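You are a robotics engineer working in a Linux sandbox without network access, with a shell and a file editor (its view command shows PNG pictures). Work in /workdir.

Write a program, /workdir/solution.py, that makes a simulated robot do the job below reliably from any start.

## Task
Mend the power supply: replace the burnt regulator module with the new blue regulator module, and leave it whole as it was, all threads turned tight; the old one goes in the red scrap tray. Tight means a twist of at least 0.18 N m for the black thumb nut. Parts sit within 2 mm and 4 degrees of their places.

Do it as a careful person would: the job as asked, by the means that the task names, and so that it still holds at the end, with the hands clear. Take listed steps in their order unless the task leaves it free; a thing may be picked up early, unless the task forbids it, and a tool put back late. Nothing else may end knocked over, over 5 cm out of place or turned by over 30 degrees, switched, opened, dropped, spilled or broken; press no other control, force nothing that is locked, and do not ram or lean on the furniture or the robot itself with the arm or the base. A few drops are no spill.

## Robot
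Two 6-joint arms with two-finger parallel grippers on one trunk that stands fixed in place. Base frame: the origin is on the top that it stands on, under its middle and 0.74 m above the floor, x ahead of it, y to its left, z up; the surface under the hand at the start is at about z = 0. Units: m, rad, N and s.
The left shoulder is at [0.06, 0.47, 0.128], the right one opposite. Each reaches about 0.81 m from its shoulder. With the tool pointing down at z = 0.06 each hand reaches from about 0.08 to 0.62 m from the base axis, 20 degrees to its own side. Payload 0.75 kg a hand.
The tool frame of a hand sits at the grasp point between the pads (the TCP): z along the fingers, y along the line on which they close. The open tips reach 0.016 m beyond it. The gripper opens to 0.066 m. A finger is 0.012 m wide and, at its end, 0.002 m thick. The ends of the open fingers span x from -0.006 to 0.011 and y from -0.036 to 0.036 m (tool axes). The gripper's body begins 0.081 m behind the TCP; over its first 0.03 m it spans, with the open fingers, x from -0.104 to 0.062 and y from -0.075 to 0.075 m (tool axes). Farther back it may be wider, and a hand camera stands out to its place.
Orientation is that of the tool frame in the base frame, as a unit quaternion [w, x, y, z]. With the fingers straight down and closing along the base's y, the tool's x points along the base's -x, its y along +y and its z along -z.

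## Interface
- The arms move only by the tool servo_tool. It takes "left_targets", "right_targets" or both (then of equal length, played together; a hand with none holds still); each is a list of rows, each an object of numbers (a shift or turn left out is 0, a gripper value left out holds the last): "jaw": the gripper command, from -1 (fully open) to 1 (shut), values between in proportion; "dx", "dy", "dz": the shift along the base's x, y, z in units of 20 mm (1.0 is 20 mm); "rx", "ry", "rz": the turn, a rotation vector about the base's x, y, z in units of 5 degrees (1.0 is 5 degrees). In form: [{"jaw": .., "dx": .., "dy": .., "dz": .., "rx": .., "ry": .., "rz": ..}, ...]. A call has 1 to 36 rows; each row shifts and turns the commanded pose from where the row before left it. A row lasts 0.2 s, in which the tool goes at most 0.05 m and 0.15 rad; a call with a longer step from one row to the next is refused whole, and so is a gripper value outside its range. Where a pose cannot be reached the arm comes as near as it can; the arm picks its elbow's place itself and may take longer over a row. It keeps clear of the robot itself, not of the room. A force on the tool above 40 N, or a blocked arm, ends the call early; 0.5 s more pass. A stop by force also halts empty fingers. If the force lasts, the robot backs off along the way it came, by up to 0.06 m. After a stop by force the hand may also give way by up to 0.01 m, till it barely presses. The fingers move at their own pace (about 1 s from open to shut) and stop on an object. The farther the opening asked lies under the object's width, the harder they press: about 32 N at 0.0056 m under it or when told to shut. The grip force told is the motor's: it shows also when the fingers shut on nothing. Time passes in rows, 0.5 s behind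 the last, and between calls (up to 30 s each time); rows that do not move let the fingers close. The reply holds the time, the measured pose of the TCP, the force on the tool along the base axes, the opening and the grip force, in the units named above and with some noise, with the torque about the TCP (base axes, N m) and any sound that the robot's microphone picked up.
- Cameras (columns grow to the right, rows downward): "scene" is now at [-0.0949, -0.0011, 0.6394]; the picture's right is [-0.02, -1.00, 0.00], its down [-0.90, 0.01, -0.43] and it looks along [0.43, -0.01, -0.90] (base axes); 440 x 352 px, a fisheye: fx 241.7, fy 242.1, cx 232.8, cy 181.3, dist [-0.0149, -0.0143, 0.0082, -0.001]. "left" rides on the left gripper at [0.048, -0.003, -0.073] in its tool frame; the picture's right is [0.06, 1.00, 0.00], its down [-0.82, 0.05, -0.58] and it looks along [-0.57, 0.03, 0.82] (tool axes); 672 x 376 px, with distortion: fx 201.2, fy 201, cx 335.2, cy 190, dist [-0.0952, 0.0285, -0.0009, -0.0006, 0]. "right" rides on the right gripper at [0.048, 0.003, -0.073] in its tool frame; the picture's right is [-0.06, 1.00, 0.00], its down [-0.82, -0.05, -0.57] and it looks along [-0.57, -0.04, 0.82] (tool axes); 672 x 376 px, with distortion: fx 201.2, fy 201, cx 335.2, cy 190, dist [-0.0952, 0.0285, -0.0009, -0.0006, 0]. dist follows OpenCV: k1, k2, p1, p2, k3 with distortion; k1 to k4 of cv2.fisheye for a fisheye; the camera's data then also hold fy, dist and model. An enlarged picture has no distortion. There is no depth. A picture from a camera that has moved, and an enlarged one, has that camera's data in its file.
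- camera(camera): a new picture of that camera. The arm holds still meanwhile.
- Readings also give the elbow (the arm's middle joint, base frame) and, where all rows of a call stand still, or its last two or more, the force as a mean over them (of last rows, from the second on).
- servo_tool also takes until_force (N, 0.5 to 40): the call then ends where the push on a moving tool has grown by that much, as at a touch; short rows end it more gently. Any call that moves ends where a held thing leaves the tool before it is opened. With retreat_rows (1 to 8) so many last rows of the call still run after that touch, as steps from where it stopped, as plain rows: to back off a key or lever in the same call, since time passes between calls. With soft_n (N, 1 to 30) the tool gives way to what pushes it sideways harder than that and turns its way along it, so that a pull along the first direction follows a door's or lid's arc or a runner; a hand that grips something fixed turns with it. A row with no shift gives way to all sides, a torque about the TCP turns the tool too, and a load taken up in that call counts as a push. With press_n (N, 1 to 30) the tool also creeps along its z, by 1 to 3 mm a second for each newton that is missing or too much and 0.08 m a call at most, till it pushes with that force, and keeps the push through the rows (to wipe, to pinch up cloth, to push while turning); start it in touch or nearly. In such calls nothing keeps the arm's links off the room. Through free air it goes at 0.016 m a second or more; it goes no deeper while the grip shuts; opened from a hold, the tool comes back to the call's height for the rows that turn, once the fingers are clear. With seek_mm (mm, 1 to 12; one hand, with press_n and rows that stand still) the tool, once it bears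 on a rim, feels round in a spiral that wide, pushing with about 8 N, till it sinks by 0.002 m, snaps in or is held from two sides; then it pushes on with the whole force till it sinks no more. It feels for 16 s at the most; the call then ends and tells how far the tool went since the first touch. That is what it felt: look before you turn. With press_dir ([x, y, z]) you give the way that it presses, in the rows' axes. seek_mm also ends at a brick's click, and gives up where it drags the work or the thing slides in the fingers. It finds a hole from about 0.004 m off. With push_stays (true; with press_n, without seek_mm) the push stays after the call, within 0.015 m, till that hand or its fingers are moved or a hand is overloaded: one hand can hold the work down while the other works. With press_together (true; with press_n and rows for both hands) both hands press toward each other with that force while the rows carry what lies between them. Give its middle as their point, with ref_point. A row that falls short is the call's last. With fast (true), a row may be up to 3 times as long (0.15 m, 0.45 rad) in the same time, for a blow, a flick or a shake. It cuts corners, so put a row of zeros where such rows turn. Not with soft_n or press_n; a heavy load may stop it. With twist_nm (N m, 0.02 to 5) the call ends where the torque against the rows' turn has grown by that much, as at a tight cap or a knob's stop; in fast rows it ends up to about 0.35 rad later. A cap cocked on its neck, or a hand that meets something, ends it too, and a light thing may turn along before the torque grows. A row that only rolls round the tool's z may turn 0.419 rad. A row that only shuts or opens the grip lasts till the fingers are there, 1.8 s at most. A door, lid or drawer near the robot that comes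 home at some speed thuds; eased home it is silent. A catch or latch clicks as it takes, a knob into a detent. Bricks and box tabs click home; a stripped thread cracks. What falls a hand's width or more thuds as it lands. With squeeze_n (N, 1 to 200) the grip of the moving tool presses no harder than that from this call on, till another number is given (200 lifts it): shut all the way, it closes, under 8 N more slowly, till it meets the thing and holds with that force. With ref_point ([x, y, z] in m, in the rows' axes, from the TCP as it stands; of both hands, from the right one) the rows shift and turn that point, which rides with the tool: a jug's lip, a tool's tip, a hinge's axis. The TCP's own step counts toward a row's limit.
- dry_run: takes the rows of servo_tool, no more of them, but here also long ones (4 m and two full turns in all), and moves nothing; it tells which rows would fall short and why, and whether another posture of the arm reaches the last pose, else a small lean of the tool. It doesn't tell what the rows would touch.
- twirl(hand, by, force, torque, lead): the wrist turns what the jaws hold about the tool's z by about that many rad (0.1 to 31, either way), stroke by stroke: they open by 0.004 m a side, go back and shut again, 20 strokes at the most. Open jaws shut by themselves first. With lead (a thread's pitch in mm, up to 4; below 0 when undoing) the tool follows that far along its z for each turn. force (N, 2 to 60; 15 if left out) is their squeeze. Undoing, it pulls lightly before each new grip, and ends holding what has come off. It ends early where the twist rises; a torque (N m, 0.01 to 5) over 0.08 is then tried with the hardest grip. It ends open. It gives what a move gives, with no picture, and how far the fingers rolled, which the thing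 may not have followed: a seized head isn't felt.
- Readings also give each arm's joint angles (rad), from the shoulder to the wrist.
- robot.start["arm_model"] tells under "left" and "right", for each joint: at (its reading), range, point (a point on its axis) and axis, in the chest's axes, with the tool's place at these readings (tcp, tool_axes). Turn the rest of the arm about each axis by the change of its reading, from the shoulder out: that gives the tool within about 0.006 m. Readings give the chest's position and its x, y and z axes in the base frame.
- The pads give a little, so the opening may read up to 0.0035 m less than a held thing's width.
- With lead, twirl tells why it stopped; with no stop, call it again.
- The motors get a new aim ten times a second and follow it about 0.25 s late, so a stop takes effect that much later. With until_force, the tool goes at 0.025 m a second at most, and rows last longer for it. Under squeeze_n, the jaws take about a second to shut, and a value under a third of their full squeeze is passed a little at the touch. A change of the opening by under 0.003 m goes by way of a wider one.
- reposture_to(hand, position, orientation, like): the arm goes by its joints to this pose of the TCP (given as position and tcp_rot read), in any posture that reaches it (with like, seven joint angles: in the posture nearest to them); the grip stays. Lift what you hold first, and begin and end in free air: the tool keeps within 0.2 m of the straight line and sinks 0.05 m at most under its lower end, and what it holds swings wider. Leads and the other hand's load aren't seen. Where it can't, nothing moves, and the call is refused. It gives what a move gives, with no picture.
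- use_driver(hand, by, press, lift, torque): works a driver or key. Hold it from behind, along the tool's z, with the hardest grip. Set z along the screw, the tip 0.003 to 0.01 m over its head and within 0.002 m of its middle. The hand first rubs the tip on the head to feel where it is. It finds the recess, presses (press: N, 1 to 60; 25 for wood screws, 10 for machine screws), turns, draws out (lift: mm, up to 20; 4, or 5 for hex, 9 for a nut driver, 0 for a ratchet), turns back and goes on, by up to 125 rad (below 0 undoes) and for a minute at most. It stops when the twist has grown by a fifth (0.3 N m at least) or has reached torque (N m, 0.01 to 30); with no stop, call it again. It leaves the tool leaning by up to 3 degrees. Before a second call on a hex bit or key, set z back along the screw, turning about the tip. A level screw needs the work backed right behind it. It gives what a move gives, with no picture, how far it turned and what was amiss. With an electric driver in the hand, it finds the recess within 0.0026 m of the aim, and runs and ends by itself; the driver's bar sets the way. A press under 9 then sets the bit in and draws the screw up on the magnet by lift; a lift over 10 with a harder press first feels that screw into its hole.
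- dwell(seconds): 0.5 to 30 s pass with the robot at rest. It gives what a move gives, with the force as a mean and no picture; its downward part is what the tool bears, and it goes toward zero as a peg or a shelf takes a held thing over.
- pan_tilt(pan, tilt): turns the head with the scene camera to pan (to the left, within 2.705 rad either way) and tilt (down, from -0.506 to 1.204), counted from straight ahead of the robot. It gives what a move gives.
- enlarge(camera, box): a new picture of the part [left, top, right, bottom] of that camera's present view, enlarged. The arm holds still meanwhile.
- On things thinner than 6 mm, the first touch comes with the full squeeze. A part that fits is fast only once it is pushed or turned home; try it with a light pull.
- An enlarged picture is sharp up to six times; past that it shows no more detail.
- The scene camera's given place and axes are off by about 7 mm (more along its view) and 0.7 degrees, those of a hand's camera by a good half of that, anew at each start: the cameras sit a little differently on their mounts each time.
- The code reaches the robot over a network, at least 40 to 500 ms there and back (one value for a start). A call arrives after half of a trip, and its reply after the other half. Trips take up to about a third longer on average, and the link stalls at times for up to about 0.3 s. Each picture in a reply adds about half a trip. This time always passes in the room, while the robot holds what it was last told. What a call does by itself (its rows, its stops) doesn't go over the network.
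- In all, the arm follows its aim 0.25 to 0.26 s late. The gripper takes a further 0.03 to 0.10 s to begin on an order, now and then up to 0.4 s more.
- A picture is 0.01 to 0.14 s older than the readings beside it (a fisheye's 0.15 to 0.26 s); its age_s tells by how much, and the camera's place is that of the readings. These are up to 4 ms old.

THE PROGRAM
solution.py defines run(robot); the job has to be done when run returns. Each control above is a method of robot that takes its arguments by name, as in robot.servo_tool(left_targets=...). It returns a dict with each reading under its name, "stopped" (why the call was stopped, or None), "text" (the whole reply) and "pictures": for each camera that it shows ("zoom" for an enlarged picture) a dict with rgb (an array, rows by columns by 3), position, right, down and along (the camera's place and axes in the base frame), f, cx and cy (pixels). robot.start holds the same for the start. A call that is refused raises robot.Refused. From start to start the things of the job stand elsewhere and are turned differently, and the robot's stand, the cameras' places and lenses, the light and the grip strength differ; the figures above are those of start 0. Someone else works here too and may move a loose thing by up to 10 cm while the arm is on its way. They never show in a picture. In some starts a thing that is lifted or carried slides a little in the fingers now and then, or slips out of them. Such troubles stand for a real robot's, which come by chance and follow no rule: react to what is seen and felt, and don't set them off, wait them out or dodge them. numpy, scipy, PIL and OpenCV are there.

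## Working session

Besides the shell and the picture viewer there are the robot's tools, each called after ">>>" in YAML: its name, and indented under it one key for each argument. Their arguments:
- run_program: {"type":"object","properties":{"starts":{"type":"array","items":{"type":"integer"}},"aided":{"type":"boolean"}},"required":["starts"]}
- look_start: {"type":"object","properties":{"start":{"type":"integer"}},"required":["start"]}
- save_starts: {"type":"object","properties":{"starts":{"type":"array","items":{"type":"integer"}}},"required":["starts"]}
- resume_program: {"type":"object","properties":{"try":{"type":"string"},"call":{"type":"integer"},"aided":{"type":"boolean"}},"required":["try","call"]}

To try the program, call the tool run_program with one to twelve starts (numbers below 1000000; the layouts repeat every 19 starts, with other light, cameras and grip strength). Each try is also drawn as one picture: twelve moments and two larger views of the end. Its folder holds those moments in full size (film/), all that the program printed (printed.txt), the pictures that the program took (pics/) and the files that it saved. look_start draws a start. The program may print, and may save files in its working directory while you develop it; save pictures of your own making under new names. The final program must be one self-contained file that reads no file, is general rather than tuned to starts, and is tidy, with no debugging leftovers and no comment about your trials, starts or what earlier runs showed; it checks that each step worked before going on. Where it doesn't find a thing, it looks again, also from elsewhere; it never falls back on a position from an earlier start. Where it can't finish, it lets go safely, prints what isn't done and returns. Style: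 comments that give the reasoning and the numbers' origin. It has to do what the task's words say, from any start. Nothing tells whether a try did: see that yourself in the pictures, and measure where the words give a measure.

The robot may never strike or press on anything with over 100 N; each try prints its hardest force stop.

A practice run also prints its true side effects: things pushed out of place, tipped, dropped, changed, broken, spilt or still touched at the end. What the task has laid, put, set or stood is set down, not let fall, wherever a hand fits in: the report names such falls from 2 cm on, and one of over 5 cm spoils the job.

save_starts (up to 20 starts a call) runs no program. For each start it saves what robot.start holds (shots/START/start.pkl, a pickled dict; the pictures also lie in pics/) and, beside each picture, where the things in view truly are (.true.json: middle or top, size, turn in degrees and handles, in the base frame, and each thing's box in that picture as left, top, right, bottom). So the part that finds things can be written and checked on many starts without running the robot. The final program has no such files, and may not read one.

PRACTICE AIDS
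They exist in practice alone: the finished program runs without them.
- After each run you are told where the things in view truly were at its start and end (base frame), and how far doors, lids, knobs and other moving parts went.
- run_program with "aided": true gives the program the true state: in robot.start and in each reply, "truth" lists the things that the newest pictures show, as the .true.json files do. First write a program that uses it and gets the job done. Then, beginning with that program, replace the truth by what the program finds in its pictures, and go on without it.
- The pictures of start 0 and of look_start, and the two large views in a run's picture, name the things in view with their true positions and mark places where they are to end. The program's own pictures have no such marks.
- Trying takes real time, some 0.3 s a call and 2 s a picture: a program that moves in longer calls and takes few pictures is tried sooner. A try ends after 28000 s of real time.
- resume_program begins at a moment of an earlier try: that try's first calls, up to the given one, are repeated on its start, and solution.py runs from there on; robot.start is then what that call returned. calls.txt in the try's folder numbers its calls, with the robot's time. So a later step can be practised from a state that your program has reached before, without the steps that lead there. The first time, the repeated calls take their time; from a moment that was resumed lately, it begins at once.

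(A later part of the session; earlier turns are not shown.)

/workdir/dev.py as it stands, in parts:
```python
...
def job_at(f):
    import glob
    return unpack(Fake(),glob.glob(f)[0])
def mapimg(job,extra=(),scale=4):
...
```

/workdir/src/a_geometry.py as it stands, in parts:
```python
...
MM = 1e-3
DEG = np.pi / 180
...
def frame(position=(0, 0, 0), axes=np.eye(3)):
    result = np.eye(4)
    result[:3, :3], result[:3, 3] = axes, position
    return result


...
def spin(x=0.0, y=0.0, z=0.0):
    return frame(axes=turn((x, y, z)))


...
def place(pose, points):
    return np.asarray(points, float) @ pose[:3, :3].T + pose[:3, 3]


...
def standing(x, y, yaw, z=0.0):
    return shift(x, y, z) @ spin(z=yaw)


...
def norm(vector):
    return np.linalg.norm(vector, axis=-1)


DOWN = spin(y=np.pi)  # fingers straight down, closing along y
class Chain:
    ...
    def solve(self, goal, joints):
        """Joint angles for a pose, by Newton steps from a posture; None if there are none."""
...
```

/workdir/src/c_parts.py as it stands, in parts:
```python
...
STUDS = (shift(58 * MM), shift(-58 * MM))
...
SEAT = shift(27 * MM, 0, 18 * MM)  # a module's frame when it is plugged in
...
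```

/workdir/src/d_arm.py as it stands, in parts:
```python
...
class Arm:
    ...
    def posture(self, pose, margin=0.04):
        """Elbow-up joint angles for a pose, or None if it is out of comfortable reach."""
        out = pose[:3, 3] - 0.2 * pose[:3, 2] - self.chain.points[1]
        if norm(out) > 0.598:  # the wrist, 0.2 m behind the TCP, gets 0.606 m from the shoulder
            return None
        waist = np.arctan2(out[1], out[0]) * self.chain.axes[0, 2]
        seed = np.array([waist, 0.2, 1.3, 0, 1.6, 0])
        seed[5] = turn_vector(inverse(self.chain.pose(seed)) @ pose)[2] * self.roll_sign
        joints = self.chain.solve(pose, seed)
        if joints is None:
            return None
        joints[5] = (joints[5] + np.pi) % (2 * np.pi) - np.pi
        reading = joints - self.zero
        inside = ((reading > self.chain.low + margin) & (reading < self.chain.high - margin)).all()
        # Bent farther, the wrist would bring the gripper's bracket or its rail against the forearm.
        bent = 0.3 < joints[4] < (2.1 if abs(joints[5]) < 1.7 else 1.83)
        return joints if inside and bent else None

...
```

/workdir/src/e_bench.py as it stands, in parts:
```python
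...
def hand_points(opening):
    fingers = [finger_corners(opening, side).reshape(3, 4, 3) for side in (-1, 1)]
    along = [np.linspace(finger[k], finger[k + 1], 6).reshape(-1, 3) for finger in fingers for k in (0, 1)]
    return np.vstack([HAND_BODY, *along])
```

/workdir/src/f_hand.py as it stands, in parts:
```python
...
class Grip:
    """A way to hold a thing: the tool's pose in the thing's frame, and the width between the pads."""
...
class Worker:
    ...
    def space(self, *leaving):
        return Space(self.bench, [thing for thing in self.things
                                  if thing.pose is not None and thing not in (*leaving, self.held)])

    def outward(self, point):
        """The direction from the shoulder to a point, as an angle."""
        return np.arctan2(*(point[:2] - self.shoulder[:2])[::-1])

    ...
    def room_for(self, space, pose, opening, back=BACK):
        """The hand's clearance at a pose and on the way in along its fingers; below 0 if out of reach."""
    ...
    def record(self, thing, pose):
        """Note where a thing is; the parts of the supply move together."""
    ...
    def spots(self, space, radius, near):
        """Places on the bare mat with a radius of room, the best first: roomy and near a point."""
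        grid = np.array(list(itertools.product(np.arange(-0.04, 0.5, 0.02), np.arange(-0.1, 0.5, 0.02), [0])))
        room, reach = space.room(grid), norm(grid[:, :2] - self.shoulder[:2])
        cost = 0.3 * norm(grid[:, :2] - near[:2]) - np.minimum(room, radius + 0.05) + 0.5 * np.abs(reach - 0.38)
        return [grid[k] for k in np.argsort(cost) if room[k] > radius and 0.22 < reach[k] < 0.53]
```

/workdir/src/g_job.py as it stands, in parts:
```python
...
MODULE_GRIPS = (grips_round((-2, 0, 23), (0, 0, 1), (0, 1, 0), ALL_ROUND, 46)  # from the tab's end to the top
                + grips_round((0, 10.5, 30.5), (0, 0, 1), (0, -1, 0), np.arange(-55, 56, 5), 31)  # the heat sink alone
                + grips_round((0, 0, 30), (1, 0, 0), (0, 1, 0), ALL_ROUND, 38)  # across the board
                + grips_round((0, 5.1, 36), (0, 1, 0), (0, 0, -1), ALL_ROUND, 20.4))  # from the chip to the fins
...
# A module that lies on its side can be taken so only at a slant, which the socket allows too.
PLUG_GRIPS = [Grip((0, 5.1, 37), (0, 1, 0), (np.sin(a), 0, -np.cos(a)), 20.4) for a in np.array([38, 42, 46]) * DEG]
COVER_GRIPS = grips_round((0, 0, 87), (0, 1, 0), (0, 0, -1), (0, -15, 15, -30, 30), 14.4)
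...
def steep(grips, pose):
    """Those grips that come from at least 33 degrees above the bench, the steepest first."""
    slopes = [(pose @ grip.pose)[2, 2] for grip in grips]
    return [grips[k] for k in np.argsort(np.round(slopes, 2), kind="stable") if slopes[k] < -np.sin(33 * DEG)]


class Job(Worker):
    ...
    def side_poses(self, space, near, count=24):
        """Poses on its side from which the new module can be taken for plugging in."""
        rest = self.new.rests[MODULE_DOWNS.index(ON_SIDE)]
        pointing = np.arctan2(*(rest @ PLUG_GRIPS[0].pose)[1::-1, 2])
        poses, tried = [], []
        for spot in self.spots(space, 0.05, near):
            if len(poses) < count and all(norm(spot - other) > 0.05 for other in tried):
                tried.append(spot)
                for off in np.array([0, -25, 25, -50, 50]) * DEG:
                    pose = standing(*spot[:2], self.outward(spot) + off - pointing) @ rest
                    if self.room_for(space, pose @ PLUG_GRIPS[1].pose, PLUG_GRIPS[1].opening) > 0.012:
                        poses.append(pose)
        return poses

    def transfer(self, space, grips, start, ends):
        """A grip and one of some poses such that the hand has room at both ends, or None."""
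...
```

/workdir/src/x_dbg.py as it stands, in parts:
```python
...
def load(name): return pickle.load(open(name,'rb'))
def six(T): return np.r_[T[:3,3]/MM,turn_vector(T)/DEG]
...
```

View /workdir/v/m.png

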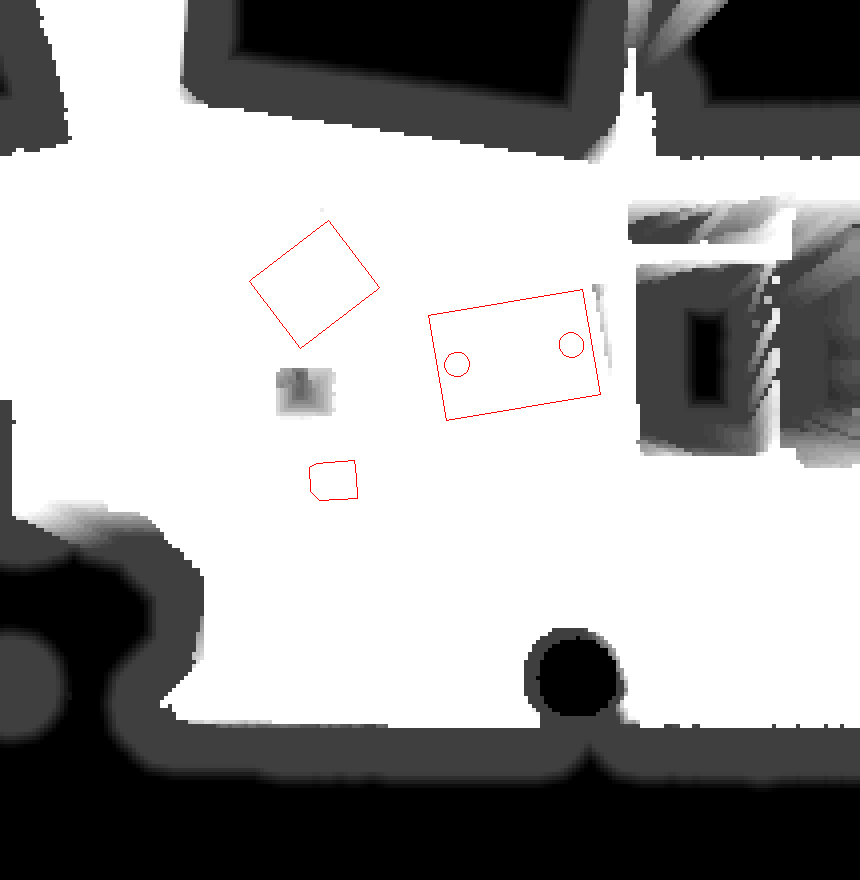

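```bash
cd /workdir && cat > t24.py <<'E'
from dev import *
j=job_at('runs/024*/state01.pkl'); d=load('runs/024_start8/v0083.pkl'); m=j.new; j.record(m,d['pose'])
sp=j.space(m); rest=m.rests[2]; print(rest)
for g in PLUG_GRIPS:
    T=rest@g.pose; P=place(T,hand_points(g.opening)); k=P[:,2].argmin(); print(T[:3,:3].T,T[:3,3],P[k],hand_points(g.opening)[k])
pointing=np.arctan2(*(rest @ PLUG_GRIPS[0].pose)[1::-1, 2])
for spot in j.spots(sp,.05,m.pose[:3,3])[:6]:
    pose=standing(*spot[:2], j.outward(spot) - pointing) @ rest
    print(spot,j.arm.posture(pose@PLUG_GRIPS[1].pose),j.room_for(sp,pose@PLUG_GRIPS[1].pose,PLUG_GRIPS[1].opening))
E
python3 t24.py
```

```text
[[ 0.02 -0.14  0.99 -0.02]
 [-0.14  0.98  0.14 -0.01]
 [-0.99 -0.14 -0.    0.02]
 [ 0.    0.    0.    1.  ]]
[[-0.63  0.02  0.78]
 [-0.14  0.98 -0.14]
 [-0.77 -0.2  -0.61]] [0.02 0.   0.02] [ 0.15  0.04 -0.01] [-0.1   0.03 -0.08]
[[-0.68  0.01  0.74]
 [-0.14  0.98 -0.14]
 [-0.72 -0.2  -0.66]] [0.02 0.   0.02] [ 0.15  0.04 -0.  ] [-0.1   0.03 -0.08]
[[-0.73 -0.    0.69]
 [-0.14  0.98 -0.14]
 [-0.67 -0.2  -0.71]] [0.02 0.   0.02] [0.01 0.02 0.01] [-0.    0.02  0.02]
[0.16 0.1  0.  ] None -1.0
[0.14 0.1  0.  ] None -1.0
[0.16 0.12 0.  ] None -1.0
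[0.12 0.1  0.  ] None -1.0
[0.14 0.12 0.  ] None -1.0
[0.16 0.14 0.  ] None -1.0
```

```bash
cd /workdir && cat > t25.py <<'E'
from dev import *
import json
j=job_at('runs/024*/state01.pkl'); arm=j.arm; arm.zero[:]=0
print(arm.chain.low,arm.chain.high)
arm.chain.low[5]=-9; arm.chain.high[5]=9
for s in range(19):
    T=[t for t in json.load(open(f'shots/{s}/pics/000_scene.true.json'))['things'] if t['name']=='power supply chassis'][0]
    C=standing(*T['centre'][:2],T['yaw']*DEG); out=[]
    for a in (35,42,50):
        g=Grip((0, 5.1, 37), (0, -1, 0), (np.sin(a*DEG), 0, -np.cos(a*DEG)), 20.4)
        out.append(arm.posture(C@SEAT@g.pose))
    print(s,T['centre'][:2],T['yaw'],round(T['yaw']-j.outward(C[:3,3])/DEG),*[None if q is None else q[3:] for q in out])
E
python3 t25.py
```

```text
[-3.05 -1.82  0.03 -3.05 -1.83 -3.05] [3.05 1.22 3.11 3.05 2.2  3.05]
0 [0.314, 0.06] -56.0 2 [-0.06  0.34 -3.06] None None
1 [0.377, 0.088] -28.0 22 [-0.58  0.5  -2.23] [-0.96  0.4  -1.85] [-1.54  0.39 -1.25]
2 [0.298, 0.164] -100.0 -48 [0.84 0.74 1.49] [1.06 0.76 1.24] [1.29 0.83 0.99]
3 [0.254, 0.08] -64.0 0 None None None
4 [0.262, 0.079] -67.0 -4 None None None
5 [0.395, 0.104] -59.0 -11 [0.38 0.41 2.58] None None
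6 [0.261, 0.032] -92.0 -27 [0.66 0.54 2.06] [1.01 0.47 1.7 ] [1.48 0.48 1.23]
7 [0.206, 0.076] -94.0 -24 [0.75 0.46 1.97] [1.18 0.41 1.53] [1.68 0.47 1.01]
8 [0.324, 0.06] -80.0 -23 [0.61 0.51 2.17] [0.98 0.42 1.79] [1.53 0.42 1.24]
9 [0.273, 0.078] -121.0 -60 [0.75 0.93 1.45] [0.92 0.94 1.28] [1.1  0.99 1.09]
10 [0.202, 0.102] -54.0 15 [-0.63  0.32 -2.26] None [-2.11  0.33 -0.76]
11 [0.409, 0.056] -95.0 -45 [0.66 0.86 1.84] [0.87 0.81 1.63] [1.12 0.8  1.39]
12 [0.315, 0.053] -137.0 -78 [0.66 1.22 1.32] [0.78 1.25 1.22] [0.91 1.3  1.12]
13 [0.327, 0.061] -88.0 -31 [0.68 0.61 1.97] [0.99 0.55 1.66] [1.39 0.55 1.25]
14 [0.246, 0.155] -84.0 -25 [0.85 0.44 1.84] [1.29 0.42 1.38] [1.75 0.51 0.89]
15 [0.29, 0.037] -88.0 -26 [0.64 0.55 2.09] [0.99 0.47 1.74] [1.46 0.47 1.26]
16 [0.211, 0.09] -105.0 -37 [0.83 0.61 1.69] [1.12 0.6  1.38] [1.44 0.66 1.03]
17 [0.268, 0.11] -122.0 -62 [0.76 0.93 1.36] [0.93 0.96 1.2 ] [1.09 1.02 1.02]
18 [0.299, 0.044] -108.0 -47 [0.73 0.81 1.69] [0.94 0.79 1.47] [1.19 0.82 1.23]
```

```bash
cd /workdir
python3 - <<'E'
p='/workdir/src/g_job.py'; s=open(p).read()
s=s.replace("[Grip((0, 5.1, 37), (0, 1, 0), (np.sin(a), 0, -np.cos(a)), 20.4) for a in np.array([38, 42, 46]) * DEG]","[Grip((0, 5.1, 37), (0, -1, 0), (np.sin(a), 0, -np.cos(a)), 20.4) for a in np.array([36, 40, 44]) * DEG]")
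s=s.replace("np.array([0, -25, 25, -50, 50]) * DEG","np.array([-35, 35, -60, 60, -85, 85]) * DEG")
s=s.replace("PLUG_GRIPS[1]","PLUG_GRIPS[0]")
open(p,'w').write(s)
p='/workdir/src/d_arm.py'; s=open(p).read()
s=s.replace('''        joints = self.chain.solve(pose, seed)
        if joints is None:
            return None
        joints[5] = (joints[5] + np.pi) % (2 * np.pi) - np.pi
''','''        joints = self.chain.solve(pose, seed)
        if joints is not None and joints[4] < 0:  # the same pose with the wrist bent the usual way
            joints = self.chain.solve(pose, joints * (1, 1, 1, 1, -1, 1) + (0, 0, 0, np.pi, 0, np.pi))
        if joints is None:
            return None
        joints = (joints + np.pi) % (2 * np.pi) - np.pi
''')
open(p,'w').write(s)
E
cat > t24.py <<'E'
from dev import *
j=job_at('runs/024*/state01.pkl'); d=load('runs/024_start8/v0083.pkl'); m=j.new; j.record(m,d['pose'])
t=time.time()
sp=j.space(m); sides=j.side_poses(sp,m.pose[:3,3]); print(len(sides),time.time()-t)
for s in sides: print(six(s)[:2],j.arm.posture(s@PLUG_GRIPS[0].pose))
mv=j.transfer(sp,MODULE_GRIPS,m.pose,sides); print(time.time()-t)
g,e=mv; print(MODULE_GRIPS.index(g),g.width,j.arm.posture(m.pose@g.pose),j.arm.posture(e@g.pose),(m.pose@g.pose)[:3,2],(e@g.pose)[:3,2],six(e))
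E
python3 t24.py
```

```text
0 0.28007030487060547
0.28079652786254883Traceback (most recent call last):
  File "/workdir/t24.py", line 7, in <module>
    g,e=mv; print(MODULE_GRIPS.index(g),g.width,j.arm.posture(m.pose@g.pose),j.arm.posture(e@g.pose),(m.pose@g.pose)[:3,2],(e@g.pose)[:3,2],six(e))
    ^^^
TypeError: cannot unpack non-iterable NoneType object
```

```bash
cd /workdir && cat > t24.py <<'E'
from dev import *
j=job_at('runs/024*/state01.pkl'); d=load('runs/024_start8/v0083.pkl'); m=j.new; j.record(m,d['pose'])
sp=j.space(m); rest=m.rests[2]
for g in PLUG_GRIPS:
    T=rest@g.pose; P=place(T,hand_points(g.opening)); k=P[:,2].argmin(); print(T[:3,2],P[k]/MM,hand_points(g.opening)[k]/MM)
g=PLUG_GRIPS[0]
pointing=np.arctan2(*(rest @ g.pose)[1::-1, 2])
for spot in j.spots(sp,.05,m.pose[:3,3])[:12:4]:
  for off in (-85,-60,-35,35,60,85):
    pose=standing(*spot[:2], j.outward(spot)+off*DEG - pointing) @ rest
    print(spot,off,j.arm.posture(pose@g.pose),j.room_for(sp,pose@g.pose,g.opening))
E
python3 t24.py
```

```text
[-0.79 -0.2  -0.58] [ 8.9  19.25  6.96] [  9.  -19.2  17. ]
[-0.74 -0.2  -0.64] [ 9.5  19.31  6.81] [  9.  -19.2  17. ]
[-0.7  -0.2  -0.69] [10.11 19.39  6.71] [  9.  -19.2  17. ]
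[0.16 0.1  0.  ] -85 [ 0.85  0.52  1.85  0.89  1.36 -2.59] 0.0
[0.16 0.1  0.  ] -60 [ 0.81  0.36  2.17  1.2   1.06 -2.6 ] 0.0
[0.16 0.1  0.  ] -35 [ 0.88  0.2   2.46  1.72  0.78 -2.73] 0.0056000003
[0.16 0.1  0.  ] 35 [ 1.73  0.2   2.47 -1.72  0.78  2.37] 0.011959848754725375
[0.16 0.1  0.  ] 60 [ 1.8   0.35  2.18 -1.2   1.06  2.25] 0.00965515
[0.16 0.1  0.  ] 85 [ 1.77  0.52  1.85 -0.89  1.36  2.24] 0.0
[0.14 0.12 0.  ] -85 [ 0.86  0.47  1.94  0.88  1.34 -2.64] 0.0
[0.14 0.12 0.  ] -60 [ 0.81  0.31  2.26  1.19  1.06 -2.65] 0.0
[0.14 0.12 0.  ] -35 [ 0.88  0.16  2.54  1.71  0.81 -2.77] 0.011959848751872344
[0.14 0.12 0.  ] 35 [ 1.81  0.16  2.55 -1.72  0.81  2.42] 0.01195984875276141
[0.14 0.12 0.  ] 60 [ 1.88  0.31  2.26 -1.19  1.06  2.3 ] 0.008944272
[0.14 0.12 0.  ] 85 [ 1.83  0.47  1.95 -0.88  1.34  2.29] 0.0
[0.12 0.12 0.  ] -85 [ 0.91  0.47  1.96  0.88  1.34 -2.65] 0.0
[0.12 0.12 0.  ] -60 [ 0.86  0.31  2.27  1.19  1.07 -2.66] 0.0
[0.12 0.12 0.  ] -35 [ 0.93  0.15  2.55  1.71  0.81 -2.78] 0.011959848751619661
[0.12 0.12 0.  ] 35 [ 1.87  0.15  2.56 -1.71  0.81  2.43] 0.011959848752522002
[0.12 0.12 0.  ] 60 [ 1.94  0.3   2.28 -1.19  1.06  2.31] 0.0
[0.12 0.12 0.  ] 85 [ 1.89  0.46  1.96 -0.87  1.34  2.3 ] 0.0
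```

```bash
cd /workdir && sed -i 's/PLUG_GRIPS\[0\].opening) > 0.012/PLUG_GRIPS[0].opening) > 0.011/' src/g_job.py && cat > t24.py <<'E'
from dev import *
j=job_at('runs/024*/state01.pkl'); d=load('runs/024_start8/v0083.pkl'); m=j.new; j.record(m,d['pose'])
t=time.time()
sp=j.space(m); sides=j.side_poses(sp,m.pose[:3,3]); print(len(sides),time.time()-t)
for s in sides: print(six(s)[:2],j.arm.posture(s@PLUG_GRIPS[0].pose))
mv=j.transfer(sp,MODULE_GRIPS,m.pose,sides); print(time.time()-t)
g,e=mv; print(MODULE_GRIPS.index(g),g.width,j.arm.posture(m.pose@g.pose),j.arm.posture(e@g.pose),(m.pose@g.pose)[:3,2],(e@g.pose)[:3,2],six(e))
E
python3 t24.py
```

```text
24 0.14969658851623535
[179.65  87.03] [ 1.73  0.2   2.47 -1.72  0.78  2.37]
[155.64 136.86] [ 0.72  0.1   2.64  1.68  0.84 -2.83]
[180.26 147.99] [ 1.79  0.1   2.65 -1.69  0.84  2.48]
[183.43 157.68] [ 1.85  0.25  2.37 -1.18  1.07  2.36]
[182.22 167.8 ] [ 1.79  0.41  2.07 -0.86  1.32  2.35]
[91.17 98.17] [ 0.98  0.15  2.56  1.71  0.81 -2.79]
[ 82.77 103.95] [ 0.91  0.3   2.28  1.19  1.07 -2.66]
[157.24 196.61] [ 0.47  0.01  2.8   1.57  0.91 -2.91]
[181.03 209.41] [ 1.91  0.01  2.81 -1.57  0.91  2.56]
[183.54 219.29] [ 1.92  0.17  2.53 -1.11  1.1   2.47]
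[181.63 229.3 ] [ 1.81  0.31  2.26 -0.81  1.3   2.46]
[ 91.68 157.97] [ 0.8   0.05  2.74  1.63  0.88 -2.88]
[ 83.15 163.55] [ 0.77  0.2   2.46  1.14  1.09 -2.78]
[ 77.78 172.21] [ 0.85  0.35  2.18  0.83  1.31 -2.77]
[452.14 440.18] [ 0.63  0.35  2.18 -1.2   1.06  2.25]
[242.41 192.77] [ 1.6   0.08  2.68 -1.67  0.85  2.5 ]
[243.37 202.92] [ 1.65  0.23  2.4  -1.16  1.08  2.39]
[239.94 212.52] [ 1.58  0.39  2.11 -0.85  1.32  2.38]
[ 27.51 120.04] [ 1.1   0.11  2.63  1.69  0.84 -2.82]
[ 20.25 127.18] [ 1.05  0.26  2.35  1.18  1.07 -2.71]
[ 16.68 136.73] [ 1.11  0.42  2.05  0.86  1.33 -2.7 ]
[457.23 496.05] [ 0.4   0.2   2.48 -1.72  0.79  2.38]
[448.83 501.83] [ 0.47  0.35  2.19 -1.2   1.06  2.25]
[438.78 503.52] [ 0.44  0.51  1.87 -0.89  1.35  2.25]
0.19110441207885742Traceback (most recent call last):
  File "/workdir/t24.py", line 7, in <module>
    g,e=mv; print(MODULE_GRIPS.index(g),g.width,j.arm.posture(m.pose@g.pose),j.arm.posture(e@g.pose),(m.pose@g.pose)[:3,2],(e@g.pose)[:3,2],six(e))
    ^^^
TypeError: cannot unpack non-iterable NoneType object
```

```bash
cd /workdir && cat > t24.py <<'E'
from dev import *
j=job_at('runs/024*/state01.pkl'); d=load('runs/024_start8/v0083.pkl'); m=j.new; j.record(m,d['pose'])
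sp=j.space(m); sides=j.side_poses(sp,m.pose[:3,3])
G=steep(MODULE_GRIPS,m.pose)
for g in G:
    r=j.room_for(sp,m.pose@g.pose,g.opening)
    e=[j.room_for(sp,s@g.pose,g.opening) for s in sides if (s@g.pose)[2,2]<-np.sin(33*DEG)]
    low=lambda T: round(place(T@g.pose,hand_points(g.opening))[:,2].min()/MM,1)
    if e: print(MODULE_GRIPS.index(g),g.width,(m.pose@g.pose)[:3,2],'cam',(m.pose@g.pose)[2,0].round(2),round(r/MM),low(m.pose),low(sides[0]),' '.join('%d'%max(-1,x/MM) for x in e))
E
python3 t24.py
```

```text
40 0.046 [-0.48 -0.04 -0.88] cam -0.48 4 7.0 -5.4 0 0 0 0 0 0 0 0 0 0 0 0 0 0 -1 0 0 0 0 0 0 -1 -1 -1
41 0.046 [-0.48 -0.04 -0.88] cam 0.48 0 7.0 12.2 0 0 13 17 17 -1 -1 6 11 17 -1 17 -1 -1 -1 0 0 11 0 0 0 -1 -1 -1
38 0.046 [-0.59 -0.05 -0.81] cam -0.59 0 6.9 12.0 0 0 0 17 -1 0 17 0 12 17 0 0 17 11 -1 0 0 -1 0 0 0 -1 -1 -1
39 0.046 [-0.59 -0.05 -0.81] cam 0.59 0 6.9 12.0 0 0 16 17 -1 17 -1 17 17 17 -1 17 17 -1 -1 0 0 -1 0 0 0 -1 -1 -1
36 0.046 [-0.69 -0.05 -0.72] cam -0.69 0 6.9 12.0 0 0 0 16 -1 11 16 0 16 16 0 0 16 16 -1 0 0 -1 0 0 0 -1 -1 -1
37 0.046 [-0.69 -0.05 -0.72] cam 0.69 0 6.9 12.0 0 0 14 16 -1 16 16 16 16 16 -1 16 16 -1 -1 0 8 -1 0 0 0 -1 -1 -1
34 0.046 [-0.78 -0.06 -0.63] cam -0.78 0 7.1 12.1 4 0 11 17 -1 17 17 4 17 -1 -1 14 17 17 -1 4 11 -1 0 0 0 -1 -1 -1
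35 0.046 [-0.78 -0.06 -0.63] cam 0.78 0 -8.8 12.1 8 0 17 17 -1 17 16 17 17 -1 -1 17 17 -1 -1 0 17 -1 0 0 0 -1 -1 -1
```

```bash
cd /workdir && cat > t25.py <<'E'
from dev import *
import json
j=job_at('runs/024*/state01.pkl'); arm=j.arm; arm.zero[:]=0
print(arm.chain.points, arm.roll_sign)
for s in range(19):
    A=json.load(open(f'shots/{s}/pics/000_scene.true.json'))['things']
    T=[t for t in A if t['name']=='power supply chassis'][0]
    C=standing(*T['centre'][:2],T['yaw']*DEG); out=[]
    for st in STUDS:
      for z in (.089,.125):
        p=place(C@st,(0,0,z)); P=frame(p)@spin(z=j.outward(p))@DOWN; q=arm.posture(P); out.append((round(norm(p+(0,0,.2)-j.shoulder),3),None if q is None else round(q[4],2)))
    print(s,*['%.3f %s'%o for o in out],sep=' | ')
print(q)
E
python3 t25.py
```

```text
[[0.06 0.47 0.08]
 [0.06 0.47 0.13]
 [0.12 0.44 0.43]
 [0.3  0.35 0.44]
 [0.39 0.31 0.45]
 [0.39 0.31 0.34]] -1.0
0 | 0.564 1.48 | 0.575 1.6 | 0.454 1.2 | 0.468 1.31
1 | 0.574 1.52 | 0.585 1.65 | 0.472 1.23 | 0.485 1.34
2 | 0.458 1.21 | 0.472 1.32 | 0.387 1.11 | 0.403 1.23
3 | 0.519 1.34 | 0.531 1.44 | 0.410 1.14 | 0.426 1.25
4 | 0.523 1.35 | 0.535 1.46 | 0.415 1.14 | 0.430 1.26
5 | 0.576 1.54 | 0.587 1.66 | 0.468 1.23 | 0.482 1.33
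6 | 0.558 1.46 | 0.569 1.57 | 0.460 1.21 | 0.474 1.32
7 | 0.500 1.29 | 0.513 1.4 | 0.402 1.13 | 0.417 1.24
8 | 0.565 1.49 | 0.576 1.6 | 0.464 1.22 | 0.477 1.33
9 | 0.504 1.3 | 0.517 1.41 | 0.449 1.19 | 0.464 1.3
10 | 0.479 1.25 | 0.492 1.35 | 0.375 1.1 | 0.392 1.22
11 | 0.606 None | 0.616 None | 0.527 1.36 | 0.539 1.47
12 | 0.529 1.36 | 0.541 1.47 | 0.507 1.31 | 0.519 1.41
13 | 0.562 1.48 | 0.574 1.59 | 0.468 1.23 | 0.482 1.33
14 | 0.449 1.19 | 0.463 1.3 | 0.353 1.08 | 0.371 1.21
15 | 0.566 1.49 | 0.578 1.61 | 0.467 1.23 | 0.481 1.33
16 | 0.484 1.26 | 0.497 1.36 | 0.398 1.12 | 0.414 1.24
17 | 0.474 1.24 | 0.487 1.34 | 0.424 1.15 | 0.439 1.27
18 | 0.553 1.44 | 0.565 1.55 | 0.479 1.25 | 0.492 1.35
[ 0.96  0.35  1.44  0.    1.35 -0.  ]
```

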